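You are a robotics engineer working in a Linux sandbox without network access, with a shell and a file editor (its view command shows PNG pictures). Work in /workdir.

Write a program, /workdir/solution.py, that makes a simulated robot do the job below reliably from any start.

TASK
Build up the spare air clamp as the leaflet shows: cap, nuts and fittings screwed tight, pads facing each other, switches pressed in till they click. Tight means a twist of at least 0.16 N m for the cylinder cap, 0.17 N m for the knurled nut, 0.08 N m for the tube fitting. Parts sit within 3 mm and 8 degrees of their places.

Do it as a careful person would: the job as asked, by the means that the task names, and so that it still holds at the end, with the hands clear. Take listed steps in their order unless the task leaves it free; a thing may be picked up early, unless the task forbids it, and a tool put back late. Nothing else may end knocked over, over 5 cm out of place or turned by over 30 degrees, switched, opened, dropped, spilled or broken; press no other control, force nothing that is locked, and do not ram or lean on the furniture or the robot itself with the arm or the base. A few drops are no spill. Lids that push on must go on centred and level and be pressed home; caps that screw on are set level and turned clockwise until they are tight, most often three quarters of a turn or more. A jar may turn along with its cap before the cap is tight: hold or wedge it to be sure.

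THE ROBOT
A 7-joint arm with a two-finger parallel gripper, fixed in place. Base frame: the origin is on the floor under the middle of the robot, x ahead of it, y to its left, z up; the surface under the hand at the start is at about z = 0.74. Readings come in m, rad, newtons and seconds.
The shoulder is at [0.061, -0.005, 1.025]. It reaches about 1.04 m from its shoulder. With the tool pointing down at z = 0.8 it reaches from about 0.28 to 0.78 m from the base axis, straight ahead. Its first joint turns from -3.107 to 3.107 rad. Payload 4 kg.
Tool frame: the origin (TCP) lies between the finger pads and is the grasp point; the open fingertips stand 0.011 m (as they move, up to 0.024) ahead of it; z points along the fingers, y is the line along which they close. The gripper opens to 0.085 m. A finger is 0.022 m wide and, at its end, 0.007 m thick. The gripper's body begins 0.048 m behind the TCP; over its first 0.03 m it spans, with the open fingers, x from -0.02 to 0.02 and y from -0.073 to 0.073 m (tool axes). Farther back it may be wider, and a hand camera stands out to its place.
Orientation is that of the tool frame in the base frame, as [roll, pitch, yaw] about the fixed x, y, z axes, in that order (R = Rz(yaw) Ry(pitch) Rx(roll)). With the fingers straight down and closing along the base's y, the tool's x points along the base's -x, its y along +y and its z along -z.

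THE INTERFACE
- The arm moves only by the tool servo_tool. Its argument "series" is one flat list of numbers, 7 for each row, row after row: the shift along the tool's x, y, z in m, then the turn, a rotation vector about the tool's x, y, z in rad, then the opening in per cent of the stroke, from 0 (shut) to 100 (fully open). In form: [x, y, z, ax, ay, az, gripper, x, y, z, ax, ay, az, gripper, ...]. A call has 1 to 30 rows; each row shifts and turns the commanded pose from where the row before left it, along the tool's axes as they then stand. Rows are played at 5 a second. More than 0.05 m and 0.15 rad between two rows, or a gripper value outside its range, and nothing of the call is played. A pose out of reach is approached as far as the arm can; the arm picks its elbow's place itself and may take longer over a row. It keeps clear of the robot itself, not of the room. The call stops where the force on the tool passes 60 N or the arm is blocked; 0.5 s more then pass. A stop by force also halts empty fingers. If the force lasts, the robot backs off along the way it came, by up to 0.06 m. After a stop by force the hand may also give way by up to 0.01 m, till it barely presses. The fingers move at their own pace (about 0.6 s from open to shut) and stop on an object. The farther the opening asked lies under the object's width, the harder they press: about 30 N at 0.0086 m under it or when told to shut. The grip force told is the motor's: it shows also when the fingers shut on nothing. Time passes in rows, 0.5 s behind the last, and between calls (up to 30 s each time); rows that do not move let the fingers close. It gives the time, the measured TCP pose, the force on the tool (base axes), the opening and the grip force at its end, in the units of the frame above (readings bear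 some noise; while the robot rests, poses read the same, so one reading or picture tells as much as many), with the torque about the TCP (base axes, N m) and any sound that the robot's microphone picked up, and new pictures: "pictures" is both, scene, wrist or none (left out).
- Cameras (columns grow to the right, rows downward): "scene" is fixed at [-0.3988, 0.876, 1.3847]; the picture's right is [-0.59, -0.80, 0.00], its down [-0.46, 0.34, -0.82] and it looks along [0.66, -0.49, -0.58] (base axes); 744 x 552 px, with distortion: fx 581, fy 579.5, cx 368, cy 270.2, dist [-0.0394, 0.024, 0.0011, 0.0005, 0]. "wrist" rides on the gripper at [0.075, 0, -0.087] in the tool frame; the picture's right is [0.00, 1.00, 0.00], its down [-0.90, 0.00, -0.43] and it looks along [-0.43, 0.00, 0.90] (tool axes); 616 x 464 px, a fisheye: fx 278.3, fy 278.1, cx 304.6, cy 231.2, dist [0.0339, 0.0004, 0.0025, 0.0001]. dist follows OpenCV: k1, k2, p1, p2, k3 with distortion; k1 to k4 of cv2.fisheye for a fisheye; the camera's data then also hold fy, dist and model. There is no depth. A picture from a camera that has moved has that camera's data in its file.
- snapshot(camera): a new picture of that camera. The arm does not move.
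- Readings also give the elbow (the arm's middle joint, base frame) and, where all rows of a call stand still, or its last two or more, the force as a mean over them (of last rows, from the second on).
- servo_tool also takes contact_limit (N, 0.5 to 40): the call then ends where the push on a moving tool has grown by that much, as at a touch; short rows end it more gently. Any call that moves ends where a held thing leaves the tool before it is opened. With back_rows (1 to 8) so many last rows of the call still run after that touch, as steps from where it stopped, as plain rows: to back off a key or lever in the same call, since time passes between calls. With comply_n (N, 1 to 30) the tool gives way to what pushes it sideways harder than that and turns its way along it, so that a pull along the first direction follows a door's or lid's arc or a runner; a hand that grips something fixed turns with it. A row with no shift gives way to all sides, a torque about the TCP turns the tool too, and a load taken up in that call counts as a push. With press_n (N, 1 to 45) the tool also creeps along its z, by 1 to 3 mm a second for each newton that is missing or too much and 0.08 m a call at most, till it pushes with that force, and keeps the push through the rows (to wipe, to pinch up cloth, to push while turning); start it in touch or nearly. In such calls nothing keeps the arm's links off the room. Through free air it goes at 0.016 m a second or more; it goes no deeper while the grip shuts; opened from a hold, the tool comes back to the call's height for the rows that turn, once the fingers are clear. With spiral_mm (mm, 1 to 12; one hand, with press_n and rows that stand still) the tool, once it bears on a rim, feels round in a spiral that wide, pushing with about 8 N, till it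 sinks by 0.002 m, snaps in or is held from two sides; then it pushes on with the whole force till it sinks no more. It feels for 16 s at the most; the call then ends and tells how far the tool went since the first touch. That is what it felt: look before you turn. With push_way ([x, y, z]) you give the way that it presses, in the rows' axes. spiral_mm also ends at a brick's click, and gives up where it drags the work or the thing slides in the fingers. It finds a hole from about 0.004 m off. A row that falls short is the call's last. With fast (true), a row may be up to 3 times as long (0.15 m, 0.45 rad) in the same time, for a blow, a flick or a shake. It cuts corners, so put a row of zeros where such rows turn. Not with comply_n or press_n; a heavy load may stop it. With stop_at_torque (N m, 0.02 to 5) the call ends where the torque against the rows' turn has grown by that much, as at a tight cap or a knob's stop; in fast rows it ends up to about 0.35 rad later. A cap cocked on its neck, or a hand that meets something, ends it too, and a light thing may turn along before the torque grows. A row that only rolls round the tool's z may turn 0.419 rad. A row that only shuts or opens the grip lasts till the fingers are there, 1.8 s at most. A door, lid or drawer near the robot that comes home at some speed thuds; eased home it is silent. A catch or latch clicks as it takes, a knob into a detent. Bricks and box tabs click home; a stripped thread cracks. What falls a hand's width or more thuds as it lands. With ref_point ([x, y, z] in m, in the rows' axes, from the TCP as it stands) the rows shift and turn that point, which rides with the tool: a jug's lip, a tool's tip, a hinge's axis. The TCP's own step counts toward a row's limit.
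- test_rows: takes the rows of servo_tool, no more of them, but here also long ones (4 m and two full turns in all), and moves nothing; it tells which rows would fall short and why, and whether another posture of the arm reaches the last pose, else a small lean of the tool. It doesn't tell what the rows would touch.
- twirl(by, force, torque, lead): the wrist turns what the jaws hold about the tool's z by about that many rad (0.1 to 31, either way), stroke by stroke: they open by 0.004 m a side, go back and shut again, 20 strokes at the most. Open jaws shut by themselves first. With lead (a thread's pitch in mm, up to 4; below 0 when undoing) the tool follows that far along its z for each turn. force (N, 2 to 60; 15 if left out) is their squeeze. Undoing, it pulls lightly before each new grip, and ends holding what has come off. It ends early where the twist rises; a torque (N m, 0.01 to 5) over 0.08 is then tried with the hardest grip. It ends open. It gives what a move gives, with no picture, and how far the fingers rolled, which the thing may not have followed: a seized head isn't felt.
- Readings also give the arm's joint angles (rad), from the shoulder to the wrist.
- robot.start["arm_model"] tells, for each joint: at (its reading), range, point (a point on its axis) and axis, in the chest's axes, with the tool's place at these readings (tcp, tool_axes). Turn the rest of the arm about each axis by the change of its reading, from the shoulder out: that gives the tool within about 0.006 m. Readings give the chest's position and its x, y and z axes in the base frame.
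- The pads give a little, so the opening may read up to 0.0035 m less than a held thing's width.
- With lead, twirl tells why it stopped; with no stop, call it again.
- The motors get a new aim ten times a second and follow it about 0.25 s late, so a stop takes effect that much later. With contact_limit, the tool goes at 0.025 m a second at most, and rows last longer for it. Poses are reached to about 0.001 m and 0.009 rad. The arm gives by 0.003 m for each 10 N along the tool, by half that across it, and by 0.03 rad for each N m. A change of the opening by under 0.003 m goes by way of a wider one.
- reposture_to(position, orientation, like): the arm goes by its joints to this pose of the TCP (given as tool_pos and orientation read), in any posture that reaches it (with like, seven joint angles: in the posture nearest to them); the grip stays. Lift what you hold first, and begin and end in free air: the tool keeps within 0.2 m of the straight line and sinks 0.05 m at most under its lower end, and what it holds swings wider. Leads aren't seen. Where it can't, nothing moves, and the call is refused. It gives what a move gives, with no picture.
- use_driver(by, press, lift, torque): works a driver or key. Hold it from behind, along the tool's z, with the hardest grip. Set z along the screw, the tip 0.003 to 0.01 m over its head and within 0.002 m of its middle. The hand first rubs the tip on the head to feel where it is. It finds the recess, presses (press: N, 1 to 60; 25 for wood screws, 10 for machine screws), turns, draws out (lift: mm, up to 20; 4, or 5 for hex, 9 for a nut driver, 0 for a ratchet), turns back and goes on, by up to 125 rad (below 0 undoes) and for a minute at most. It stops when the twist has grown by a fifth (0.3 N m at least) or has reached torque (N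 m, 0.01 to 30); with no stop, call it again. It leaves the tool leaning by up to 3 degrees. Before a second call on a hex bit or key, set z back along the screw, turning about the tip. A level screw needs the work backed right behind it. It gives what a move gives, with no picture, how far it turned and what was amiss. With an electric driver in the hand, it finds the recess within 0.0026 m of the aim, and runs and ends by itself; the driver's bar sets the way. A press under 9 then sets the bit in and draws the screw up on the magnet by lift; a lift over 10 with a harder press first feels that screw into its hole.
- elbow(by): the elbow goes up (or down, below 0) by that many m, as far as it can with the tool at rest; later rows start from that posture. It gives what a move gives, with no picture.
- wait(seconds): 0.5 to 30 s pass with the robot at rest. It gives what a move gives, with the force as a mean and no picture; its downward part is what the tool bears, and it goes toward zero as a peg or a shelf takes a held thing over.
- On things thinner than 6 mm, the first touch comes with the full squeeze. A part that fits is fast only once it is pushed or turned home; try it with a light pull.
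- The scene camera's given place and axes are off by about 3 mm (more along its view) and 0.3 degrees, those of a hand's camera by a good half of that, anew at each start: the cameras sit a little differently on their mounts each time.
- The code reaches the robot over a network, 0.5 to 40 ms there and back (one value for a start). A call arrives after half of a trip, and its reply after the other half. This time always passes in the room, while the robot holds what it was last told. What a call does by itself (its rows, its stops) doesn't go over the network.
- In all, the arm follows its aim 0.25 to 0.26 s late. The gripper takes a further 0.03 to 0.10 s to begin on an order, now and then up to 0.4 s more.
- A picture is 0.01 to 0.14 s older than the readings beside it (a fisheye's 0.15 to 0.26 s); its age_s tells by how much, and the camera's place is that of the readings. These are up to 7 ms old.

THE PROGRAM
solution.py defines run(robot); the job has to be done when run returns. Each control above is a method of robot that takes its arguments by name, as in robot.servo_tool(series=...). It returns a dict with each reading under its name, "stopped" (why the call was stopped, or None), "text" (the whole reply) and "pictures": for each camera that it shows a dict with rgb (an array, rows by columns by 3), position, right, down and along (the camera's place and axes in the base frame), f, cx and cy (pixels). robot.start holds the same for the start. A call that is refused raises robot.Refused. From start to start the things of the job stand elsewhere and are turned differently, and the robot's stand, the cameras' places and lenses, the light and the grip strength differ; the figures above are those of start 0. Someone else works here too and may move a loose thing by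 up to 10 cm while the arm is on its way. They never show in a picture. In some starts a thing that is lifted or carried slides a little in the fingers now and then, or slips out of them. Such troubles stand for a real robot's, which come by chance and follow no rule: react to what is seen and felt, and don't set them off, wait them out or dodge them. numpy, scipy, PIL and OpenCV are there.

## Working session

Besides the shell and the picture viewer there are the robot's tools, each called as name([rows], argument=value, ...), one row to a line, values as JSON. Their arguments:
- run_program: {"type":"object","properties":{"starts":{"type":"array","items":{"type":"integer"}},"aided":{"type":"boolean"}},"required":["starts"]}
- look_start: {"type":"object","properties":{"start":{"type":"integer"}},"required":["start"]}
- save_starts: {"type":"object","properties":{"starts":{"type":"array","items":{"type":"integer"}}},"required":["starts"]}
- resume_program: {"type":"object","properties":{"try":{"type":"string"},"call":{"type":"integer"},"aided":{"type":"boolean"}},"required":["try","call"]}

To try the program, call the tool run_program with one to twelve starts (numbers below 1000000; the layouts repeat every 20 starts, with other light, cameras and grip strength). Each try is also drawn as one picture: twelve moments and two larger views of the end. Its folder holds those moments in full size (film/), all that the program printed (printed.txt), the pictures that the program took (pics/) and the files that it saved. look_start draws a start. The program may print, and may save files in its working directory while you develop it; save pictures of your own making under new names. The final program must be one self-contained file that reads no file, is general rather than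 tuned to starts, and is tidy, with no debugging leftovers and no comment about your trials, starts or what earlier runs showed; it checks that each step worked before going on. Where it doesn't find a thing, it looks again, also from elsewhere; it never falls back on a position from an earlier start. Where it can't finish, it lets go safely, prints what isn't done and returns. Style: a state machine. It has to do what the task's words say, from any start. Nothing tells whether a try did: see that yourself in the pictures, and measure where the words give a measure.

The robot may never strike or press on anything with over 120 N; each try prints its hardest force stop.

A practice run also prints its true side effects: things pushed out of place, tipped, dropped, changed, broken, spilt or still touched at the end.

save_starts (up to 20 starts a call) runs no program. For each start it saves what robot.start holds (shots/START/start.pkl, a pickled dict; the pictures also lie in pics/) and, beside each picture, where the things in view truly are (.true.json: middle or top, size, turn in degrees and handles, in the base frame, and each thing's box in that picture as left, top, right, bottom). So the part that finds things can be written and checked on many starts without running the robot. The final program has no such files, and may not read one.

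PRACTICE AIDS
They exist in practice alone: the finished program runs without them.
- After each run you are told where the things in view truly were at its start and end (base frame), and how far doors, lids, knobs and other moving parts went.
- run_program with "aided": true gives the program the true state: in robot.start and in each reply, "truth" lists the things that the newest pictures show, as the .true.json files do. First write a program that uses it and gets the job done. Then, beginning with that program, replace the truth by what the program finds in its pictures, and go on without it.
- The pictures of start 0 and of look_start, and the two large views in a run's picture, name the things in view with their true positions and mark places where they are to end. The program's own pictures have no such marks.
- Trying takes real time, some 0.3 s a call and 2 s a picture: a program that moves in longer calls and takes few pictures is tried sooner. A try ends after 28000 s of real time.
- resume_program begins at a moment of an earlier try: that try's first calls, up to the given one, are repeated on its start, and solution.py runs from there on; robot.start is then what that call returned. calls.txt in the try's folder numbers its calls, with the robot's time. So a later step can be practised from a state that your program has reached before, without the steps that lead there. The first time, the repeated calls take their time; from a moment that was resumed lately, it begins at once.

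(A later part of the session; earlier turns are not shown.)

```bash
cd /workdir; cat src/p2_view.py src/p4_arm.py
```

```text
# ---------------------------------------------------------------- pictures

def place_of(picture):
    axes = np.stack([picture['right'], picture['down'], picture['along']], 1)
    return pose(picture['position'], Rotation.from_matrix(axes).as_matrix())


class View:
    """A picture with its camera's pose (place). The hand, if it is in the picture, is left out.

    before is an earlier view from the same place, if there is one.
    """

    def __init__(self, picture, place, own_hand=None):
        self.rgb = np.asarray(picture['rgb'], np.float32)
        self.place, self.before = place, None
        self.focal = np.array([picture['f'], picture.get('fy', picture['f'])])
        self.centre = np.array([picture['cx'], picture['cy']])
        self.dist = np.asarray(picture.get('dist', np.zeros(5)), float)
        self.fisheye = picture.get('model') == 'fisheye'
        self.usable = np.zeros(self.rgb.shape[:2], np.uint8)
        self.usable[3:-3, 3:-3] = 1
        if self.fisheye:
            rows, columns = np.indices(self.usable.shape)
            self.usable[np.hypot(columns - self.centre[0], rows - self.centre[1]) > 1.08 * self.focal[0]] = 0
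        if own_hand:
            self.leave_out(own_hand)

    @property
    def eye(self):
        return self.place[:3, 3]

    @cached_property
    def grain(self):
        """For each pixel, the way across its edges or stripes at twice its angle, and as long as that way is clear."""
        light = np.log(self.rgb.mean(2) + 8)
        x, y = cv2.Scharr(light, -1, 1, 0) / 32, cv2.Scharr(light, -1, 0, 1) / 32
        sums = cv2.GaussianBlur(np.dstack([x * x - y * y, 2 * x * y, x * x + y * y]), (0, 0), 1)
        return sums[..., :2] / (sums[..., 2:] + 0.02 ** 2)

    def corrected(self, mount):
        view = copy(self)
        view.place = self.place @ mount
        return view

    def leave_out(self, body):
        """Marks the pixels that the boxes of the body cover."""
        covered = np.zeros_like(self.usable)
        for box in body.shape.boxes:
            points = np.stack(np.meshgrid(*np.linspace(box[:, 0], box[:, 1], 4).T), -1).reshape(-1, 3)
            local = apply(inverse(self.place) @ body.pose, points)
            if local[:, 2].min() > 0 and box[0, 0] < 0 < box[0, 1]:
                cv2.fillConvexPoly(covered, cv2.convexHull(np.round(self.lens(local)).astype(np.int32)), 1)
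        self.usable[cv2.dilate(covered, np.ones((3, 3), np.uint8)) > 0] = 0

    def lens(self, local):
        x, y, z = local[..., 0], local[..., 1], local[..., 2]
        k = self.dist
        if self.fisheye:
            r = np.hypot(x, y) + 1e-12
            t = np.arctan2(r, z)
            t2 = t * t
            scale = t * (1 + t2 * (k[0] + t2 * (k[1] + t2 * (k[2] + t2 * k[3])))) / r
            return np.stack([x * scale, y * scale], -1) * self.focal + self.centre
        z = np.maximum(z, 1e-3)
        x, y = np.clip(x / z, -2, 2), np.clip(y / z, -2, 2)
        r2 = np.minimum(x * x + y * y, 2.0)
        scale = 1 + r2 * (k[0] + r2 * (k[1] + r2 * k[4]))
        return np.stack([x * scale + 2 * k[2] * x * y + k[3] * (r2 + 2 * x * x),
                         y * scale + 2 * k[3] * x * y + k[2] * (r2 + 2 * y * y)], -1) * self.focal + self.centre

    def project(self, points):
        return self.lens((points - self.eye) @ self.place[:3, :3])

    def sample(self, image, pixels):
        pixels = pixels.astype(np.float32)
        return cv2.remap(image, pixels[..., 0], pixels[..., 1], cv2.INTER_LINEAR)

    def shows(self, points):
        return self.sample(self.usable, self.project(points)[None])[0] > 0

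    def edges(self, pixels, normals, reach):
        """For each pixel, how far along its normal the nearest clear edge lies, and that edge's strength."""
        steps = np.arange(-np.ceil(reach * 2) - 3, np.ceil(reach * 2) + 4) / 2
        line = pixels[:, None] + steps[None, :, None] * normals[:, None]
        side = normals[:, None, ::-1] * (1, -1)
        profile = sum(self.sample(self.rgb, line + k * side) for k in (-0.9, 0, 0.9)) / 3
        profile = (profile[:, :-2] + 2 * profile[:, 1:-1] + profile[:, 2:]) / 4
        slope = length(profile[:, 2:] - profile[:, :-2])
        before, here, after = slope[:, :-2], slope[:, 1:-1], slope[:, 2:]
        peak = (here >= before) & (here > after)
        best = np.argmax(peak * np.sqrt(here) * np.exp(-0.5 * (steps[3:-3] / (0.7 * reach)) ** 2), 1)
        before, here, after, peak = (a[np.arange(len(best)), best] for a in (before, here, after, peak))
        fine = 0.25 * (before - after) / np.minimum(before - 2 * here + after, -1e-6)
        return steps[3:-3][best] + np.clip(fine, -0.25, 0.25), here * peak

    def match(self, shape, T, reach, cover):
        """Pairs the shape's visible edges with the picture's: points, normals, places along these, weights."""
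        if not self.shows(apply(T, shape.corners)).any():
            return None
        points, tangents, trust = shape.outline(apply(inverse(T), self.eye))
        world = apply(T, points)
        keep = (trust > 0) & self.shows(world)
        ray = unit(apply(T, shape.middle) - self.eye)
        for other in cover:
            if length(np.cross(other.middle - self.eye, ray)) < shape.radius + other.shape.radius:
                back = inverse(other.pose)
                keep[keep] = ~other.shape.hides(apply(back, world[keep]), apply(back, self.eye))
        if keep.sum() < 8:
            return None
        pixels = self.project(world[keep])
        normals = unit(self.project(world[keep] + 1e-4 * tangents[keep] @ T[:3, :3].T) - pixels)[:, ::-1] * (1, -1)
        offset, strength = self.edges(pixels, normals, reach)
        weight = np.clip((strength - 3) / 12, 0, 1) * trust[keep]
        return points[keep], normals, (pixels * normals).sum(1) + offset, weight, trust[keep]


def adjust(views, shape, model, spread, reaches, cover=()):
    """Fits the numbers q of model(q) -> (pose of the shape, correction of the camera) to the edges in the views.

    spread tells how far each number is expected from 0, reaches how far edges are sought in each round, in pixels.
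    Returns q and the share of the edges that were found.
    """
    spread = np.asarray(spread, float)
    q = np.zeros(len(spread))

    def misses(numbers, pairs):
        T, mount = model(numbers)
        return np.concatenate([places - (view.lens(apply(inverse(view.place @ mount) @ T, points)) * normals).sum(1)
                               for view, (points, normals, places, _, _) in pairs])

    for reach in reaches:
        T, mount = model(q)
        pairs = [(view, view.corrected(mount).match(shape, T, reach, cover)) for view in views]
        pairs = [pair for pair in pairs if pair[1]]
        if not pairs:
            return q, 0.0
        miss = misses(q, pairs)
        slopes = np.stack([(miss - misses(q + nudge, pairs)) / 1e-5 for nudge in 1e-5 * np.eye(len(q))], 1)
        weight, trust = (np.concatenate([match[i] for _, match in pairs]) for i in (3, 4))
        change = np.zeros(len(q))
        for _ in range(4):
            w = weight / (1 + ((miss - slopes @ change) / (0.3 * reach)) ** 2) ** 2
            change = np.linalg.solve(slopes.T * w @ slopes + np.diag(spread ** -2.0),
                                     slopes.T @ (w * miss) - q / spread ** 2)
        q += change
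    return q, float(weight @ (np.abs(miss - slopes @ change) < 0.7) / trust.sum())


def settle(views, thing, cover=(), reaches=(4, 3, 2, 1.5, 1.2)):
    """The thing, shifted and turned on its support to where its edges are seen, scored by the share found."""
    def model(q):
        return shifted(turned(thing.pose, UP * q[2], thing.middle), (q[0], q[1], 0)), pose()

    spin = 1e-6 if thing.kind.round and abs(thing.down[2]) > 0.99 else 0.1
    q, share = adjust(views, thing.shape, model, (5 * MM, 5 * MM, spin), reaches, cover)
    return Thing.of(thing.kind, model(q)[0], share)


def settle_in_space(views, thing, cover, reaches):
    """The thing, shifted and turned every way to where its edges are seen, scored by the share found."""
    def model(q):
        return shifted(turned(thing.pose, q[3:], thing.middle), q[:3]), pose()

    q, share = adjust(views, thing.shape, model, (5 * MM,) * 3 + (0.2,) * 3, reaches, cover)
    return Thing.of(thing.kind, model(q)[0], share)


def agreement(views, thing, cover):
    """How well the grain of the views runs along the thing's edges, or along the coils of a spring. From -1 to 1."""
    total = count = 0
    for view in views:
        if match := view.match(COILS if thing.kind is SPRING else thing.shape, thing.pose, 1, cover):
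            points, normals, _, _, trust = match
            grain, (x, y) = view.sample(view.grain, view.project(apply(thing.pose, points))[None])[0], normals.T
            total, count = total + trust @ (grain[:, 0] * (x * x - y * y) + grain[:, 1] * 2 * x * y), count + trust.sum()
    return total / max(count, 1)


def polish(views, thing, cover):
    """Settles the thing anew from poses nearby, unless nearly all of its edges are found already."""
    nudges = [flat(*(2.5 * MM * way)) for way in (AHEAD, -AHEAD, LEFT, -LEFT)]
    starts = [nudge @ thing.pose for nudge in nudges]
    if not (thing.kind.round and thing.upright):
        starts += [turned(thing.pose, UP * s * 2.5 * MM / thing.shape.radius, thing.middle) for s in SIDES]
    for T in starts:
        if thing.score > 0.7:
            break
        thing = max(thing, settle(views, Thing.of(thing.kind, T), cover, (2.5, 2, 1.5, 1.2)), key=lambda fit: fit.score)
    return thing


def in_sight(view, thing, cover):
    """Whether most of the thing is in the picture and not hidden."""
    points = apply(thing.pose, thing.shape.corners)
    seen = view.shows(points)
    for other in cover:
        back = inverse(other.pose)
        seen &= ~other.shape.hides(apply(back, points), apply(back, view.eye))
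    return seen.mean() > 0.7


def locate_load(view, tool, load, cover):
    """The held thing, in the tool's frame, shifted along the pads to where its edges are seen."""
    def model(q):
        return tool @ shifted(load.pose, AHEAD * q[0]), pose()

    q, share = adjust([view], load.shape, model, (1 * MM,), (3, 2, 1.5, 1.2), cover)
    return Thing.of(load.kind, inverse(tool) @ model(q)[0], share) if share > 0.15 else load


def locate_on_seat(view, thing, cover):
    """The thing, moved mainly up or down to where its edges are seen."""
    def model(q):
        return shifted(thing.pose, q), pose()

    spread = np.array((0.7, 0.7, 0.3) if thing.kind in (PISTON, SPRING) else (0.1, 0.1, 5)) * MM
    q, share = adjust([view], thing.shape, model, spread, (3, 2, 1.5, 1.2), cover)
    return Thing.of(thing.kind, model(q)[0], share)


# ---------------------------------------------------------------- the arm

SHOULDER = np.array([0.061, -0.005, 1.025])
UPPER_ARM, FOREARM, HAND = 0.4208, 0.3185, 0.3095
FULL_SPAN = 0.73
CAMERA = np.array([0.075, 0, -0.087])
STROKE = 0.085
ROLL_LIMIT = 2.7


def facing(heading, lean=0.0):
    """The axes of a tool that points down, leaning towards the heading, which is the way its camera looks."""
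    return turn(UP * heading) @ turn(-LEFT * lean) @ POSE_DOWN


def tilt_and_heading(T):
    tilt = swing(-UP, T[:3, 2])
    return tilt, yaw_of(turn(-tilt) @ T[:3, :3] @ POSE_DOWN)


def azimuth(position):
    return np.arctan2(position[1] - SHOULDER[1], position[0] - SHOULDER[0])


def posture(T):
    """With the elbow up: how far the wrist is from the shoulder and from its axis, its bend and its roll."""
    wrist = T[:3, 3] - HAND * T[:3, 2] - SHOULDER
    span, radius = length(wrist), length(wrist[:2])
    cosine = (span ** 2 + FOREARM ** 2 - UPPER_ARM ** 2) / (2 * span * FOREARM)
    slope = np.arctan2(wrist[2], radius) - np.arccos(np.clip(cosine, -1, 1))
    forearm = np.array([*(np.cos(slope) * wrist[:2] / radius), np.sin(slope)])
    hinge = np.cross(forearm, T[:3, 2])
    return span, radius, np.arccos(forearm @ T[:3, 2]), np.arctan2(hinge @ T[:3, 0], -hinge @ T[:3, 1])


def reachable(T):
    span, radius, bend, roll = posture(T)
    return 0.3 < span < FULL_SPAN and radius > 0.25 and 0.35 < bend < 1.93 and abs(roll) < ROLL_LIMIT


def raised(T, by):
    """The pose, higher up by so much, and tilted about the TCP if the arm would be too short otherwise."""
    T = shifted(T, UP * by)
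    side = turn(UP * azimuth(T[:3, 3])) @ LEFT
    tilted = (turned(T, -side * tilt * DEG, T[:3, 3]) for tilt in range(20))
    return next((one for one in tilted if posture(one)[0] < FULL_SPAN), T)


def lookout(spot, heading, height):
    """A pose with the camera this high over the spot, tilted as far as it takes to reach it, or None."""
    upright = pose(spot + UP * height, facing(heading)) @ pose(-CAMERA)
    side = turn(UP * azimuth(spot)) @ LEFT
    tilted = (turned(upright, side * tilt * DEG, spot) for tilt in sorted(range(-40, 41, 4), key=abs))
    return next((T for T in tilted if reachable(T) and posture(T)[0] < 0.69), None)


def between(A, B, step, roll=None):
    """Poses from A to B, a row apart: straight, or round the robot if the wrist's roll at A is given."""
    (tilt_a, heading_a), (tilt_b, heading_b) = tilt_and_heading(A), tilt_and_heading(B)
    a, b = A[:3, 3], B[:3, 3]
    spin, sweep = wrap(heading_b - heading_a), 0.0
    if roll is not None:
        sweep = wrap(azimuth(b) - azimuth(a))
        spin += 2 * np.pi * round((posture(B)[3] - roll + sweep - spin) / (2 * np.pi))
    b = SHOULDER + turn(-UP * sweep) @ (b - SHOULDER)
    way = np.hypot(length(b - a), sweep * max(length((a - SHOULDER)[:2]), length((b - SHOULDER)[:2])))
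    count = max(1, int(np.ceil(max(way / step, (abs(spin) + length(tilt_b - tilt_a)) / 0.145) - 0.01)))
    return [pose(SHOULDER + turn(UP * sweep * u) @ (a + u * (b - a) - SHOULDER),
                 turn(tilt_a + u * (tilt_b - tilt_a)) @ facing(heading_a + u * spin))
            for u in np.arange(1, count + 1) / count]


class Arm:
    """Keeps the last readings, the commanded pose (aim) and the commanded opening (width)."""

    def __init__(self, robot):
        self.robot = robot
        self.reply = robot.start
        self.aim = self.tool
        self.clicked = False
        self.width = min(self.opening, STROKE)
        self.camera = inverse(self.tool) @ place_of(robot.start['pictures']['wrist'])

    @property
    def tool(self):
        return pose(self.reply['tool_pos'], Rotation.from_euler('xyz', self.reply['orientation']).as_matrix())

    @property
    def opening(self):
        return self.reply['opening']

    @property
    def roll(self):
        """The wrist's roll as posture tells it, in the turn where the last joint stands."""
        joint = self.reply['joint angles'][6]
        return joint + wrap(posture(self.aim)[3] - joint)

    def play(self, steps, **options):
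        """Runs through (pose, width) steps, in shifts of whole tenths of a mm. Tells whether it got to the end."""
        for first in range(0, len(steps), 30):
            poses, series = [self.aim], []
            for T, self.width in steps[first:first + 30]:
                move = inverse(poses[-1]) @ T
                shift = np.round(move[:3, 3], 4)
                poses.append(pose(apply(poses[-1], shift), T[:3, :3]))
                series += [*shift, *turn_of(move[:3, :3]), np.clip(100 * self.width / STROKE, 0, 100)]
            self.reply = self.robot.servo_tool(series=[float(x) for x in series], pictures='none', **options)
            self.aim = poses[-1]
            self.clicked |= any(sound in self.reply['text'] for sound in ('snap', 'click'))
            if self.reply['stopped'] or 'out of reach' in self.reply['text']:
                self.aim = self.halted(poses)
                return False
        return True

    def halted(self, poses):
        """The commanded pose after a stop: the measured one, or as far along the rows as the tool got."""
        if 'now the measured one' in self.reply['text']:
            return self.tool
        here = self.tool[:3, 3]
        options = []
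        for A, B in zip(poses, poses[1:]):
            way = B[:3, 3] - A[:3, 3]
            options.append(shifted(A, way * np.clip((here - A[:3, 3]) @ way / (way @ way + 1e-12), 0, 1)))
        aim = min(options, key=lambda T: length(T[:3, 3] - here))
        astray = length(aim[:3, 3] - here) > 4 * MM or length(turn_of(aim[:3, :3].T @ self.tool[:3, :3])) > 0.04
        return self.tool if astray else aim

    def follow(self, poses, width=None, **options):
        return self.play([(T, self.width if width is None else width) for T in poses], **options)

    def move(self, target, step=20 * MM, **options):
        return self.follow(between(self.aim, target, step), **options)

    def shift(self, by, step=20 * MM, **options):
        return self.move(shifted(self.aim, by), step, **options)

    def descend(self, target, stages, limit, point=(0, 0, 0)):
        """Comes down to the target in stages of (height, row length), and tells whether it met nothing.

        After each stage the aim is trimmed by how far the point, given in the tool's frame, is off.
        """
        trim = np.zeros(3)
        for height, step in stages:
            goal = shifted(target, UP * height * MM)
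            if not self.move(shifted(goal, trim), step * MM, contact_limit=limit):
                return False
            trim += 0.7 * (apply(goal, point) - apply(self.tool, point))
        return True

    def grip(self, width):
        self.follow([self.aim], width)

    def rest(self):
        self.reply = self.robot.wait(seconds=0.5)

    def look(self, camera='wrist'):
        if camera == 'scene':
            picture = self.robot.snapshot(camera=camera)['pictures'][camera]
            return View(picture, place_of(picture))
        self.rest()
        picture = self.robot.snapshot(camera=camera)['pictures'][camera]
        return View(picture, self.tool @ self.camera, hand(self.tool, self.opening))

    def unfold(self):
        """Brings a shoulder that leans backward into the usual posture, high above the bench."""
        if self.reply['joint angles'][1] >= 0:
            return
        bearing = azimuth(self.aim[:3, 3])
        high = SHOULDER + turn(UP * bearing) @ (0.33, 0, 0.1)
        self.move(pose(high, self.aim[:3, :3]), 45 * MM)
        target = pose(high, facing(bearing + np.pi / 2))
        try:
            self.reply = self.robot.reposture_to(
                position=high.tolist(), orientation=Rotation.from_matrix(target[:3, :3]).as_euler('xyz').tolist(),
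                like=[bearing, 0.15, 0, 1.5, 0, 1.5, posture(target)[3]])
            self.aim = target
        except self.robot.Refused:
            pass
```

```bash
cd /workdir; cat src/p3_find.py
```

```text
# ---------------------------------------------------------------- finding things

NEUTRAL = np.array([0.13, 0.09], np.float32)
HUES = {'brass': (-76 * DEG, 0.38), 'blue': (126 * DEG, 0.26), 'red': (-4 * DEG, 0.3)}
SEEDS = (('white', 10, 12, 0.35), ('grey', 10, 15, 0.4), ('brass', 7, 15, 0.2), ('blue', 4, 22, 0.1),
         ('black', 4, 22, 0.2), ('wire', 5, 8, 0.25))  # colour, size and height of a patch in mm, least evidence
DULL = ('grey', 'white', 'black', 'steel', 'wire')


def tint_of(rgb):
    log = np.log(rgb + 8)
    return log[..., (0, 2)] - log[..., 1:2]


def mat_tint(view):
    """The greenest of the tints that are common in the picture."""
    tints = tint_of(cv2.GaussianBlur(view.rgb, (0, 0), 1))[(view.usable > 0) & (view.rgb[..., 1] > 50)]
    counts = cv2.GaussianBlur(np.histogram2d(*tints.T, bins=100, range=[(-0.5, 0.5)] * 2)[0], (0, 0), 1.5)
    return ((min(peaks(counts, 7, 0.1 * counts.max()), key=sum)[::-1] + 0.5) / 100 - 0.5).astype(np.float32)


class Plan:
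    """A view laid out on the table around a point, with maps from -1 to 1 of the evidence for each colour."""

    def __init__(self, view, centre, half, cell):
        self.view, self.cell = view, cell
        self.origin = np.asarray(centre[:2]) - half
        rows, columns = np.indices((int(2 * half / cell),) * 2, np.float32)
        self.ground = np.dstack([self.place(np.dstack([columns, rows])), np.full(rows.shape, TABLE)])
        pixels = view.project(self.ground)
        rgb = view.sample(view.rgb, pixels)
        self.known = view.sample(view.usable, pixels) > 0
        tint = tint_of(cv2.GaussianBlur(rgb, (0, 0), 0.6)) - mat_tint(view)
        light = np.log(rgb[..., 1] + 8)
        plain = ((length(tint) < 0.06) & self.known).astype(np.float32)
        box, usual = (int(0.1 / cell),) * 2, (light * plain).sum() / (plain.sum() + 1e-6)
        light -= (cv2.blur(light * plain, box) + 0.01 * usual) / (cv2.blur(plain, box) + 0.01)
        hue = tint - NEUTRAL
        strength, angle = length(hue), np.arctan2(hue[..., 1], hue[..., 0])
        maps = {name: ramp(strength * (np.abs(wrap(angle - at)) < 0.6), 0.45 * full, full)
                for name, (at, full) in HUES.items()}
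        dull = -np.maximum.reduce(list(maps.values()))
        glare = (light > 0.2) & (tint[..., 0] > 0.07)
        maps['brass'] = np.maximum(maps['brass'], glare - 1.0)
        pale = ramp(tint @ NEUTRAL / (NEUTRAL @ NEUTRAL), 0.25, 0.7)
        other = np.maximum(pale, ramp(-light, 0.35, 0.7))
        rough = np.sqrt(cv2.GaussianBlur((light - cv2.GaussianBlur(light, (0, 0), 1.5)) ** 2, (0, 0), 1.5))
        maps['grey'] = np.minimum(other, dull)
        maps['white'] = np.minimum(pale, ramp(light, -0.5, -0.05))
        maps['black'] = np.minimum(ramp(-light, 0.35, 0.8), dull)
        maps['steel'] = 0.4 * np.maximum(other, 0)
        filled = cv2.morphologyEx(maps['grey'], cv2.MORPH_CLOSE, np.ones((round(7 * MM / cell),) * 2))
        maps['wire'] = np.minimum(ramp(rough, 0.01, 0.04), np.maximum(filled, 0))
        self.maps = {name: np.where(self.known, value, 0).astype(np.float32) for name, value in maps.items()}
        self.mat = self.known & (other < 0) & (dull > 0) & (length(tint) < 0.12)

    def place(self, cells):
        return self.origin + cells * self.cell

    def cells(self, points):
        """Where points in space show on the plan."""
        eye = self.view.eye
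        stretch = (eye[2] - TABLE) / np.maximum(eye[2] - points[..., 2:], 5 * MM)
        return (eye[:2] + (points[..., :2] - eye[:2]) * stretch - self.origin) / self.cell

    def paint(self, body, size, corner=(0, 0), fine=1):
        """The body's solids, numbered from 1, on a piece of the plan that begins at the cell corner."""
        canvas = np.zeros(np.multiply(size, fine), np.uint8)
        points = apply(body.pose, body.shape.corners)
        outlines = np.round(8 * (fine * (self.cells(points) - corner) + fine // 2)).astype(np.int32)
        for i in np.argsort(-length(apply(body.pose, body.shape.centres) - self.view.eye)):
            cv2.fillConvexPoly(canvas, cv2.convexHull(outlines[body.shape.owners == i]), int(i + 1), shift=3)
        return canvas[fine // 2::fine, fine // 2::fine]

    def shadow(self, body, grow=0.0):
        kernel = np.ones((2 * round(grow / self.cell) + 1,) * 2, np.uint8)
        return cv2.dilate(self.paint(body, self.known.shape), kernel) > 0

    def explain(self, body):
        """Takes the body's own colours out of the evidence; others may stand in front of it or behind."""
        near, under = np.nonzero(self.shadow(body, 2.5 * MM)), np.nonzero(self.shadow(body))
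        for name, evidence in self.maps.items():
            evidence[under] = np.maximum(evidence[under], 0)
            if name in (*body.shape.colours, *DULL) and not (name == 'black' and body.shape is RACK.shape):
                evidence[near] = np.minimum(evidence[near], 0)

    def compare(self, body):
        """In front of a body that stays as it is, only what has changed since the earlier view counts as a dull thing."""
        now, then = (np.log(cv2.GaussianBlur(view.sample(view.rgb, view.project(self.ground)), (0, 0), 0.6) + 8)
                     for view in (self.view, self.view.before))
        now -= np.median((now - then)[self.known], 0) if self.known.any() else 0
        change = length(now - np.clip(now, cv2.erode(then, None), cv2.dilate(then, None)))
        change = ramp(cv2.morphologyEx(change, cv2.MORPH_CLOSE, np.ones((round(7 * MM / self.cell),) * 2)), 0.02, 0.2)
        near = np.nonzero(self.shadow(body, 2.5 * MM))
        for name, evidence in self.maps.items():
            evidence[near] = np.clip(evidence[near], -0.3, np.maximum(change[near], -0.3) if name in DULL else 1)

    def blot(self, region):
        self.known &= ~region
        for evidence in self.maps.values():
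            evidence[region] = 0

    def confine(self, outline):
        """Leaves out what lies beyond the outline, but for the bright tops of things that stand at its edge."""
        inside, behind = np.zeros((2, *self.known.shape), np.uint8)
        for region, height, margin in ((inside, 0, 3), (behind, 30 * MM, 9)):
            corners = self.cells(np.column_stack([outline, np.full(len(outline), TABLE + height)]))
            region[:] = cv2.erode(cv2.fillConvexPoly(region, np.round(corners).astype(np.int32), 1), np.ones((margin,) * 2))
        self.blot((inside | behind) == 0)
        for name in DULL:
            self.maps[name][inside == 0] = 0

    def hottest(self, colour, size, height, mask):
        """The strongest patch of the colour within the mask: its evidence, and its place if it is at that height."""
        evidence = np.maximum(self.maps[colour], 0) * mask
        _, heat, _, at = cv2.minMaxLoc(cv2.GaussianBlur(evidence, (0, 0), size / self.cell))
        ray = self.view.eye - (*self.place(np.array(at)), TABLE)
        return heat, self.view.eye - ray * (1 - height / ray[2])

    def support(self, body, slack):
        """The evidence for the body at each shift of up to slack cells, and how much there could be."""
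        corners = self.cells(apply(body.pose, body.shape.corners))
        low, high = np.floor(corners.min(0)).astype(int) - 1, np.ceil(corners.max(0)).astype(int) + 2
        total = np.zeros((2 * slack + 1,) * 2, np.float32)
        window = np.s_[low[1] - slack:high[1] + slack, low[0] - slack:high[0] + slack]
        if (low < slack).any() or (high > len(self.known) - slack).any() or not self.known[window].any():
            return total, 0
        solids = self.paint(body, (high - low)[::-1], low, 3)
        known = self.known[low[1]:high[1], low[0]:high[0]]
        most = 0
        for colour in set(body.shape.colours):
            stencil = np.array([0] + [own == colour for own in body.shape.colours], np.float32)[solids]
            total += cv2.matchTemplate(self.maps[colour][window], stencil, cv2.TM_CCORR)
            most += stencil[known].sum() * (0.3 if colour == 'steel' else 1)
        return total, most


def slide(plans, thing, slack):
    """The thing, shifted by up to slack to where the plans hold the most evidence for it, and scored by that."""
    cell = plans[0].cell
    slack = round(slack / cell)
    _, score, _, at = cv2.minMaxLoc(sum(plan.support(thing, slack)[0] for plan in plans))
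    return Thing.of(thing.kind, shifted(thing.pose, (*(np.array(at) - slack) * cell, 0)), score)


def backing(plans, thing):
    """The evidence for the thing where it is, and the most that there could be, both in square mm."""
    supports = [plan.support(thing, 0) for plan in plans]
    area = (plans[0].cell / MM) ** 2
    return area * sum(total.item() for total, _ in supports), area * sum(most for _, most in supports)


def peaks(image, apart, least):
    """The (column, row) of the local maxima over least, the highest first."""
    found = np.argwhere((image == cv2.dilate(image, np.ones((apart, apart)))) & (image > least))
    return found[np.argsort(-image[tuple(found.T)])][:, ::-1]


def find_clamp(view):
    """The clamp body, which is the large grey thing with the mat all round it, or None."""
    plan = Plan(view, (0, 0), 1.1, 4 * MM)
    grey, mat = plan.maps['grey'], plan.mat.astype(np.float32)
    island = cv2.blur(grey, (33, 33)) + 2 * cv2.blur(mat, (91, 91))
    island[cv2.blur(grey, (33, 33)) < 0.6] = 0
    found = []
    for spot in plan.place(peaks(island, 31, 1.2)[:3]):
        guesses = [slide([plan], Thing.of(CLAMP, CLAMP.resting(-UP, *spot, yaw)), 60 * MM)
                   for yaw in np.arange(0, 360, 10) * DEG]
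        found += [settle([view], guess, reaches=(8, 6, 5, 4, 3, 2, 1.5))
                  for guess in sorted(guesses, key=lambda guess: -guess.score)[:8]]
    return max((clamp for clamp in found if clamp.score > 0.3), key=lambda clamp: clamp.score, default=None)


def calibrate(views, clamp):
    """The clamp's pose and the correction of the hand camera's place, both from the clamp's edges in the views."""
    def model(q):
        return clamp.pose @ flat(q[0], q[1], 0, q[2]), pose(q[3:6], turn(q[6:]))

    guesses = [Thing.of(CLAMP, clamp.pose @ flat(x, y, 0)) for x, y in product(np.linspace(-10, 10, 5) * MM, repeat=2)]
    clamp = max((settle(views[-1:], guess, reaches=(4, 3, 2)) for guess in guesses), key=lambda found: found.score)
    spread = (10 * MM, 10 * MM, 0.05) + (2 * MM,) * 3 + (0.004,) * 3
    q, share = adjust(views, CLAMP.shape, model, spread, (8, 6, 5, 4, 3, 2, 1.5, 1.2, 1.2))
    T, mount = model(q)
    return Thing.of(CLAMP, T, share), mount


def find_leaflet(plans, clamp):
    """The leaflet, from the straight line at which the mat ends behind the clamp, or None."""
    mat = np.any([plan.mat for plan in plans], 0).astype(np.float32)
    ahead, aside = np.meshgrid(np.arange(60, 320, 2) * MM, np.arange(-440, 440, 4) * MM)
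    best, leaflet = 0.5, None
    for yaw in np.arange(-12, 13) * DEG:
        frame = clamp.pose @ flat(0, 0, 0, yaw)
        cells = plans[0].cells(apply(frame, np.dstack([ahead, aside, 0 * ahead]))).astype(np.float32)
        strip = cv2.blur(cv2.remap(mat, cells, None, cv2.INTER_LINEAR), (3, 1))
        ends = cv2.blur(np.roll(strip, 2, 1) - np.roll(strip, -2, 1), (1, 105)) - ahead
        _, score, _, (column, row) = cv2.minMaxLoc(ends[:, :-4])
        if score > best:
            foot = pose((ahead[row, column] - 2 * MM, aside[row, column], 0), turn(LEFT * LEAFLET_LEAN))
            best, leaflet = score, Body(LEAFLET, frame @ foot)
    return leaflet


def guesses_at(plans, kind, spot, floor, rests):
    """For each of these ways to rest, the most likely poses of the kind near the spot."""
    plans = sorted(plans, key=lambda plan: length(plan.view.eye[:2] - spot) - plan.view.shows(np.array([(*spot, TABLE)]))[0])[:2]
    guesses = []
    for down in rests:
        arc = 2 * np.pi / (kind.spins if abs(down[2]) > 0.99 else 1)
        tries = [slide(plans, Thing.of(kind, shifted(kind.resting(down, *spot, yaw), UP * floor)), 24 * MM)
                 for yaw in np.arange(0, arc, min(20 * DEG, 10 * MM / kind.shape.radius))]
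        scores = np.array([guess.score for guess in tries])
        tops = (scores >= np.roll(scores, 1)) & (scores >= np.roll(scores, -1)) & (scores > 0.7 * scores.max())
        guesses += [slide(plans, tries[i], 0.7 * kind.shape.radius) for i in np.flatnonzero(tops & (scores > 0))]
    return guesses


def likeness(plans, thing):
    """The share of its outline that has the right colours, and the area of that in square mm."""
    evidence, most = backing(plans, thing)
    return evidence / max(most, 0.3 * (thing.shape.radius / MM) ** 2), evidence


def right_way_round(view, pad, cover):
    """The pad as it is or turned front to back, whichever accounts for more of its colour in the view."""
    other = settle([view], Thing.of(PAD, pad.pose @ flat(7 * MM, 0, 0, np.pi)), cover, (2.5, 2, 1.5, 1.2))
    plans = [Plan(view, pad.middle, 0.1, 1 * MM)]
    return max(pad, other, key=lambda one: backing(plans, one)[0])


def identify(plans, kinds, spot, known):
    """What stands at the spot, or None. Other ways to rest are tried unless it is plainly upright."""
    views = [plan.view for plan in plans]
    racks = [body for body in known if body.shape is RACK.shape]
    floor = RACK_FLOOR * (SWITCH in kinds and Body(SWITCH.shape, flat(*spot, TABLE)).gap(racks) < 12 * MM)
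    fits = []
    for ways in (np.s_[:1], np.s_[1:]):
        rated = [(guess, *likeness(plans, guess))
                 for kind in kinds for guess in guesses_at(plans, kind, spot, floor, kind.rests[ways])]
        most = max([area for _, _, area in rated] + [area for _, _, area in fits], default=0)
        settled = [settle(views, guess, known) for guess, share, area in rated if share > 0.15 and area > 0.6 * most]
        fits += [(fit, *likeness(plans, fit)) for fit in settled]
        best = max(fits, key=lambda fit: fit[0].score + 0.15 * fit[0].upright + 0.5 * fit[2] / most, default=None)
        if best and best[0].score > 0.6 and best[1] > 0.5:
            break
    if best is None or best[1] < 0.15:
        return None
    thing = best[0]
    if floor and thing.upright:
        thing = settle(views, Thing.of(SWITCH, flat(*thing.pose[:3, 3], yaw_of(racks[0].pose))), known)
    thing = polish(views, thing, known)
    return thing if thing.score > 0.3 else None


def find_things(plans, wanted, known):
    """Things of the wanted kinds among the known bodies, each kind as often as it is listed at the most."""
    found, cell = [], plans[0].cell
    for colour, size, height, least in SEEDS:
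        kinds = [kind for kind in (RACK, *PARTS) if kind.colour == colour]
        fresh = [np.ones(plan.known.shape, np.uint8) for plan in plans]
        for _ in range(14):
            sure = [thing.kind for thing in found if thing.score > 0.55]
            if all(sure.count(kind) >= wanted.count(kind) for kind in kinds):
                break
            heat, seed = max((plan.hottest(colour, size * MM, height * MM, mask) for plan, mask in zip(plans, fresh)),
                             key=lambda spot: spot[0])
            if heat < least:
                break
            for plan, mask in zip(plans, fresh):
                cv2.circle(mask, np.round(plan.cells(seed)).astype(int).tolist(), round((size + 8) * MM / cell), 0, -1)
            thing = identify(plans, kinds, seed[:2], [*known, *found])
            if thing:
                found.append(thing)
                for plan in plans:
                    plan.explain(thing)
    found.sort(key=lambda thing: -thing.score)
    return [thing for kind in dict.fromkeys(wanted)
            for thing in [thing for thing in found if thing.kind is kind][:wanted.count(kind)]]


def lay_out(views, centre, half, cell, mat, leaflet, known):
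    """Plans of the views with all left out that lies off the mat, on the leaflet or on a known body."""
    plans = [Plan(view, centre, half, cell) for view in views]
    for plan in plans:
        plan.confine(mat)
        if leaflet:
            plan.blot(plan.shadow(leaflet, 3 * MM))
        for body in known:
            (plan.compare if plan.view.before and body.kind in (CLAMP, RACK) else plan.explain)(body)
    return plans


def mat_outline(plans, clamp, wide):
    """The corners of the green mat that the things stand on, as far as it lies within wide of the clamp's sides."""
    mat = cv2.morphologyEx(np.any([plan.mat for plan in plans], 0).astype(np.uint8), cv2.MORPH_OPEN, np.ones((5, 5)))
    contours, _ = cv2.findContours(mat, cv2.RETR_EXTERNAL, cv2.CHAIN_APPROX_SIMPLE)
    outline = plans[0].place(cv2.convexHull(max(contours, key=cv2.contourArea))[:, 0])
    band = apply(clamp.pose, [(-1, -wide, 0), (1, -wide, 0), (1, wide, 0), (-1, wide, 0)])[:, :2]
    return cv2.intersectConvexConvex(np.float32(outline / MM), np.float32(band / MM))[1][:, 0] * MM



# ---------------------------------------------------------------- finding what has fallen

def sightings(plans, kind):
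    """Points in space at which the plans agree on a patch of the kind's colour, the likeliest first."""
    size = next(size for colour, size, *_ in SEEDS if colour == kind.colour) * MM
    first, heights = plans[0], np.arange(4, 112, 6) * MM
    votes = np.zeros((len(heights), *first.known.shape), np.float32)
    for plan in plans:
        heat = cv2.GaussianBlur(np.maximum(plan.maps[kind.colour], -0.2), (0, 0), 0.7 * size / plan.cell)
        for layer, height in zip(votes, heights):
            corner, step = plan.cells(first.ground[(0, 1), (0, 1)] + UP * height)
            zoom = np.column_stack([np.diag(step - corner), corner])
            layer += cv2.warpAffine(heat, zoom, layer.shape, flags=cv2.INTER_LINEAR | cv2.WARP_INVERSE_MAP)
    return [first.ground[row, column] + UP * heights[votes[:, row, column].argmax()]
            for column, row in peaks(votes.max(0), round(50 * MM / first.cell), 0.05)]


def attitudes(kind):
    """The kind's possible axes, some 20 degrees apart."""
    rises = np.linspace(-1, 1, 100)
    downs = [turn(UP * 2.4 * i) @ (np.sqrt(1 - rise ** 2), 0, rise) for i, rise in enumerate(rises)]
    if kind.round:
        return [turn(swing(UP, down)) for down in downs]
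    return [turn(swing(UP, down)) @ turn(UP * yaw) for down in downs for yaw in np.arange(0, 360 / kind.spins, 20) * DEG]


def guesses_in_space(plans, kind, point, every):
    """Poses of the kind near the point, in every so many-th attitude, those with the most evidence first."""
    reach = 0.6 * kind.shape.radius + 6 * MM
    slack = round(1.4 * reach / plans[0].cell)
    shifts = np.array(list(product(np.linspace(-reach, reach, 21), repeat=3)))
    lookups = [tuple(np.clip(np.round(plan.cells(point + shifts) - plan.cells(point)).astype(int) + slack, 0, 2 * slack).T[::-1])
               for plan in plans]
    rated = []
    for axes in attitudes(kind)[::every]:
        body = Body(kind.shape, pose(point - axes @ kind.shape.middle, axes))
        scores = sum(plan.support(body, slack)[0][at] for plan, at in zip(plans, lookups))
        scores[shifts[:, 2] < TABLE - 3 * MM - body.bottom] = -np.inf
        rated.append(Thing.of(kind, shifted(body.pose, shifts[scores.argmax()]), scores.max()))
    return sorted(rated, key=lambda guess: -guess.score)


def levelled(views, thing, known):
    """The thing laid flat on the table in one of its ways to rest if that is about as well seen, or else as it is."""
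    down = max(thing.kind.rests, key=lambda rest: rest @ thing.down)
    body = Body(thing.shape, turned(thing.pose, swing(thing.pose[:3, :3] @ down, -UP), thing.middle))
    if down @ thing.down < 0.96 or body.bottom > TABLE + 4 * MM:
        return thing
    level = settle(views, Thing.of(thing.kind, shifted(body.pose, UP * (TABLE - body.bottom))), known, (2.5, 2, 1.5, 1.2))
    return level if level.score > 0.9 * thing.score else thing


def identify_in_space(plans, kind, point, known):
    """The thing of this kind that lies near the point, in any attitude and on anything, or None."""
    def merit(fit):
        return fit.score + agreement(views, fit, known) + 0.4 * backing(plans, fit)[0] / most - 2 * fit.overlap(known)

    def jolted(fit, size):
        shift, spin = size * chance.normal(size=(2, 3))
        return Thing.of(kind, shifted(turned(fit.pose, 0.15 * spin, fit.middle), 2 * MM * shift))

    plans = sorted(plans, key=lambda plan: length(plan.view.eye - point) - plan.view.shows(point[None])[0])[:5]
    views, chance = [plan.view for plan in plans], np.random.default_rng(0)
    point = np.mean([guess.middle for guess in guesses_in_space(plans, kind, point, 7)[:5]], 0)
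    guesses = guesses_in_space(plans, kind, point, 1)[:100 if kind in (SPRING, JAW, PAD) else 40]
    most = max(1, backing(plans, guesses[0])[0])
    fits = [settle_in_space(views[:3], guess, known, (7, 5, 3, 2)) for guess in guesses]
    for count, tries in ((8, 3), (3, 6), (1, 12)):
        fits = [settle_in_space(views, jolted(fit, i > 0), known, (4, 3, 2, 1.5, 1.2))
                for fit in sorted(fits, key=merit)[-count:] for i in range(tries)]
    best = max(fits, key=merit)
    if best.score < 0.33 or likeness(plans, best)[0] < 0.1:
        return None
    spin = np.arctan2(best.down[1], best.down[0]) if kind.round else np.pi * (kind.spins == 2 and sum(best.down[:2]) < 0)
    return levelled(views, Thing.of(kind, best.pose @ flat(0, 0, 0, spin), best.score), known)
```

```bash
cd /workdir; cat dev/h.py dev/e8.py dev/dl.py dev/d4.py dev/t13.py dev/ed.py; cat sum.sh
```

```text
# ================= dev harness =================
import pickle, time
np.set_printoptions(precision=1, suppress=True, linewidth=250)
J = None; NS = [0]
def _rel(T):
    if J is None or J.bench is None: return T[:3, 3] * 1000
    return apply(inverse(J.bench.clamp.pose), T[:3, 3]) * 1000
def _extra(r):
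    known = ('t:', 'tool_pos', 'orientation', 'ft_', 'opening', 'finger_force', 'joint angles', 'elbow', 'chest', 'joints allow', 'truth', 'mean force')
    return ' | '.join(l for l in r['text'].split('\n') if l and not l.startswith(known)).replace("the force on the tool changed by as much as was asked; the commanded pose now lies on the row's line, as far along as the tool got", 'TOUCH')[:300]
_play = Arm.play
def play(self, steps, **k):
    ok = _play(self, steps, **k); r = self.reply
    foot = f" foot{_rel(self.tool @ J.load.pose)}" if J and J.load else ''
    print(f"    t{r['t']:.0f} n{len(steps)} p{_rel(self.tool)}{foot} e{(self.tool - self.aim)[:3, 3] * 1000} F{r['ft_force']} Tz{r['ft_torque'][2]} o{r['opening'] * 1000:.1f}/{r['finger_force']} {_extra(r)}")
    return ok
Arm.play = play
_look = Arm.look
def look(self, camera='wrist'):
    snap = self.robot.snapshot; got = []
    class R:
        def __getattr__(s, n): return getattr(robot, n)
        def snapshot(s, **k): got.append(snap(**k)); return got[-1]
    robot = self.robot; self.robot = R()
    try: v = _look(self, camera)
    finally: self.robot = robot
    d = dict(got[0]['pictures'][camera]); b = J.bench
    pk = lambda t: t and (getattr(getattr(t, 'kind', None), 'name', None), t.pose)
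    d.update(tool=self.tool, opening=self.opening, camera=self.camera, truth=got[0].get('truth'), state=J.now, todo=[(k.name, i) for k, i in J.todo[:1]], load=pk(J.load), t=self.reply['t'],
             clamp=b and b.clamp.pose, leaflet=b and b.leaflet and b.leaflet.pose, mat=b and b.mat, loose=b and [pk(t) for t in b.loose], fitted=b and [pk(t) for t in b.fitted.values()], seat=J.seat and J.seat.pose,
             point=J.grasp and J.grasp.grip.point, target=J.grasp and pk(J.grasp.thing))
    pickle.dump(d, open(f'snap{NS[0]:03d}.pkl', 'wb')); print(f'    snap {NS[0]}'); NS[0] += 1
    return v
Arm.look = look
_ll = locate_load
def locate_load(view, tool, load, *a):
    r = _ll(view, tool, load, *a)
    print(f"  LOAD {load.kind.name} shift {(r.pose - load.pose)[0, 3] * 1000:.1f} score {r.score:.2f}")
    return r
_ls = Bench.on_seat
def on_seat(self, view, seat, *a):
    r = _ls(self, view, seat, *a); print(f"  SEAT {seat.kind.name} at" + (f"{_rel(r.pose)} yaw {wrap(yaw_of(r.pose) - yaw_of(J.seat.pose)) / DEG:.1f} score {r.score:.2f}" if r else ' NOT'))
    return r
Bench.on_seat = on_seat
_rf = Bench.refresh
def refresh(self, view, centre, target=None):
    r = _rf(self, view, centre, target)
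    if target: print(f"  SEEN {target.kind.name} " + (f"moved{(r.middle - target.middle) * 1000} score {r.score:.2f}" if r else 'NOT'))
    return r
Bench.refresh = refresh
_step = Job.step
def step(self, state):
    global J; J = self; self.now = state.name; t = time.process_time()
    k = self.todo[0] if self.todo else None
    print(f"{state.name} {k and k[0].name} t{self.arm.reply['t']:.0f}")
    n = _step(self, state)
    if state is State.SURVEY: print('  FOUND', self.bench.clamp.score, [(x.kind.name, _rel(pose(x.middle)).round().tolist(), round(x.score, 2)) for x in self.bench.loose])
    if state is State.APPROACH and self.grasp: g = self.grasp; print(f"  GRASP{_rel(g.tool)} lean {np.arctan2(-g.tool[2, 0], -g.tool[2, 2]) / DEG:.0f} open {g.opening * 1000:.0f} cost {g.cost:.1f} goal {g.goal and _rel(g.goal.pose)}")
    return n
Job.step = step
_run = run
def run(robot):
    try: _run(robot)
    except Exception:
        import traceback; print(traceback.format_exc()); print('CRASH')
    print('\n' * 3000)


# ---- practice: let each part go once on its way, and skip what is not found again
_rng = np.random.default_rng(); _dropped = set(); _travel = Job.travel
def travel(self, goal, width=None):
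    key = self.todo[0] if self.todo else None
    if self.load and self.now == 'ALIGN' and key not in _dropped:
        _dropped.add(key); arm = self.arm
        path = self.bench.route(arm.aim, arm.roll, goal, arm.opening, self.load); k = int(_rng.uniform(0.35, 0.95) * len(path))
        print(f'  DROP {key[0].name} at', _rel(path[k] @ self.load.pose))
        arm.play([(T, 0 if i < k else self.grasp.grip.width + 5 * MM) for i, T in enumerate(path)]); arm.grip(0); self.require()
        return
    _travel(self, goal, width)
Job.travel = travel
def skip(self):
    kind, i = self.todo.pop(0); print(f'skipped {kind.name}')
    if kind is JAW: self.todo = [k for k in self.todo if k not in ((NUT, i), (PAD, i))]
    self.setbacks = self.states = self.surveys = 0
_choose = Job.choose
def choose(self):
    while self.todo:
        kind = self.todo[0][0]; things = [t for t in self.bench.loose if t.kind is kind]
        if self.setbacks <= 3 and not self.lacking and self.bench.choose(things, self.bench.seat(*self.todo[0])): break
        skip(self)
    return _choose(self)
Job.choose = choose
_screw, _check = Job.screw, Job.check
Job.screw = lambda self: _screw(self) if self.todo[0][1] == 0 else State.RELEASE
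def check(self):
    if self.todo[0][0].thread and self.todo[0][1] == 1:
        self.bench.fitted[self.todo.pop(0)] = Thing.of(self.seat.kind, self.seat.at(self.seat.kind.home)); self.setbacks = self.states = 0; return State.CHOOSE
    return _check(self)
Job.check = check
exec(open('dev/a1.py').read())
C=pickle.load(open('dev/cases.pkl','rb'))
def L(f): return pickle.load(open(f,'rb'))
def setup(i):
    c=C[i]; D=[L(f) for f in c['files'][-6:]]; d=D[-1]; b=bench_from(d); kind=KIND[c['kind']]
    # fitted keys from poses
    b.fitted={}
    for p in d['fitted']:
        k=KIND[p[0]]; y=apply(inverse(d['clamp']),p[1][:3,3])[1]; b.fitted[k,int(len(k.seats)>1 and y<0)]=th(p)
    return c,[vw(x) for x in D],b,kind
def prep(i):
    c,views,b,kind=setup(i); p=np.array(c['t']['centre'])
    first=[L(f) for f in c['firstfiles']]; cam=L(c['files'][-1])['camera']
    for v in views:
        o=min(first,key=lambda d:length((d['tool']@cam)[:3,3]-v.eye))
        if length((o['tool']@cam)[:3,3]-v.eye)<0.006: v.before=View(o,o['tool']@cam)
    b.loose=[x for x in b.loose if length(x.middle-p)>0.015 or x.kind is not kind]
    return c,views,b,kind,p
exec(open('/workdir/dev/dl.py').read())
ims=[]; rng=np.random.default_rng(0)
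for i in map(int,sys.argv[2:]):
    c,views,b,kind,p=prep(i); t=time.time()
    S=b.sightings(views,kind)
    k=next((k for k in range(len(S)) if length(S[k]-p)<kind.shape.radius+0.008),None); seed=p+rng.normal(0,0.004,3) if k is None else S[k]
    r=b.identify(views,kind,seed)
    if r is None: print('NONE',i,kind.name,k); continue
    pickle.dump((kind.name,r.pose),open(f'/workdir/dev/fit{i}.pkl','wb'))
    tilt=round(np.arccos(np.clip(r.pose[2,2],-1,1))/DEG,1); bad=length(r.middle-p)>0.003 or min(abs(tilt-c['t']['tilt']),abs(180-tilt-c['t']['tilt']) if kind is SPRING else 99)>10
    print('BAD' if bad else '   ',i,kind.name[-7:],f'seed {k}/{len(S)}','err',np.round((r.middle-p)*1000,1),'tilt',c['t']['tilt'],tilt,f'score {r.score:.2f} t {time.time()-t:.0f}',flush=True)
    if bad:
        vs=sorted(views,key=lambda v:length(v.eye-p)-v.shows(p[None])[0])[:2]
        for v in vs: im=overlay(v,[r],p,0.04,187); cv2.putText(im,str(i),(2,14),0,0.5,(0,255,255),1); ims.append(im)
if ims: tile(ims,8,sys.argv[1])
only=1
exec(open('/workdir/dev/t7.py').read())
def bench_of(n):
    C, G = cal[n]; b = Bench(Thing.of(CLAMP, C)); b.leaflet = Body(LEAFLET, L[n])
    b.mat = apply(C, [(-0.235,-0.37,0),(0.4,-0.37,0),(0.4,0.325,0),(-0.235,0.325,0)])[:, :2]
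    b.loose = true_things(n) + [Thing.of(RACK, C @ flat(-0.16,-0.07,0))]
    return b
def rel(b, T): return f"({(apply(inverse(b.clamp.pose), T[:3,3])*1000).round()} h{wrap(tilt_and_heading(T)[1]-yaw_of(b.clamp.pose))/DEG:.0f} l{np.arctan2(-T[2,0], -T[2,2])/DEG:.0f})"
if __name__ != 'lib' and len(sys.argv) > 1:
  for n in eval(sys.argv[1]):
    b = bench_of(n); t0 = time.time(); out = []
    T = lookout(b.clamp.middle * (1,1,0) + UP*TABLE, yaw_of(b.clamp.pose) + np.pi, 0.22)
    for kind in PARTS:
      for i in range(len(kind.seats)):
        seat = b.seat(kind, i)
        if kind.thread and len(sys.argv) > 2: out.append(f'{kind.name} h{wrap(yaw_of(seat.pose)-yaw_of(b.clamp.pose))/DEG:.0f} arc {seat.arc/DEG:.0f}')
        while True:
            t = time.time(); g = b.choose([x for x in b.loose if x.kind is kind], seat)
            if g is None: out.append(f'NO PLAN {kind.name}'); break
            H = raised(g.tool, HOVER)
            if b.route(T, posture(T)[3], H, g.opening) is None: out.append(f'NO ROUTE to {kind.name}')
            b.loose.remove(g.thing); load = Thing.of(kind, g.hold)
            if g.cost > 1.2 or g.goal: out.append(f'{kind.name} c{g.cost:.1f} {rel(b, g.tool)} {time.time()-t:.0f}s' + (f' -> {rel(b, g.goal.pose @ inverse(g.hold))}' if g.goal else ''))
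            T = shifted(g.goal.pose @ inverse(g.hold), UP*HOVER) if g.goal else raised(seat.at(kind.rim) @ inverse(g.hold), (122 - kind.rim) * MM)
            if b.route(H, posture(H)[3], T, g.grip.width, load) is None: out.append(f'NO ROUTE with {kind.name}')
            if g.goal: b.loose.append(g.goal)
            else: break
        b.fitted[kind, i] = Thing.of(kind, seat.pose)
    print(n, round(time.time() - t0), 's', ' | '.join(out), flush=True)
def sub(f, a, b):
    f='/workdir/src/'+f; s=open(f).read(); assert s.count(a)==1, (f, a[:60], s.count(a)); open(f,'w').write(s.replace(a,b))
def cut(f, a, b, new):
    """replace from the start of a up to (not including) b"""
    f='/workdir/src/'+f; s=open(f).read(); assert s.count(a)==1, (f, a[:60], s.count(a)); i=s.index(a); j=s.index(b,i+1) if b else len(s); open(f,'w').write(s[:i]+new+s[j:])
#!/bin/bash
# compact summary of a run: ./sum.sh 020_start19
for d in /workdir/runs/${1%/}$([[ $1 == */ ]] || echo "*"); do echo "== $(basename $d)"; grep -v '^$' $d/printed.txt | python3 -c "
import sys,re
line=''; 
for l in sys.stdin:
    l=l.rstrip()
    if l.startswith('CHOOSE'): print(line); line=l[7:]+':'
    elif l.startswith('  LOAD'): line+=' L'+re.sub(r' +',' ',l.split('shift')[1]).replace('pitch ','p').replace('score ','s')
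    elif l.startswith('  SEAT'): line+=' S'+re.sub(r' +',' ',l.split(' at')[1]).replace('yaw ','y').replace('score ','s')
    elif l.startswith('  SEEN'): line+=' V'+(re.sub(r' +',' ',l.split('moved')[1]).replace('score ','s') if 'moved' in l else 'NOT')
    elif l.startswith('INSERT'): n=0
    elif l.startswith(('SURVEY','SET_DOWN','RECOVER','GIVE','INSPECT')): line+=' '+l.split()[0]
    elif not l.startswith(' ') and not l.split()[0].isupper(): line+=' <<'+l+'>>'
    elif 'heard' in l: line+=' '+l[l.index('heard'):][:40]
print(line)
"; done
```

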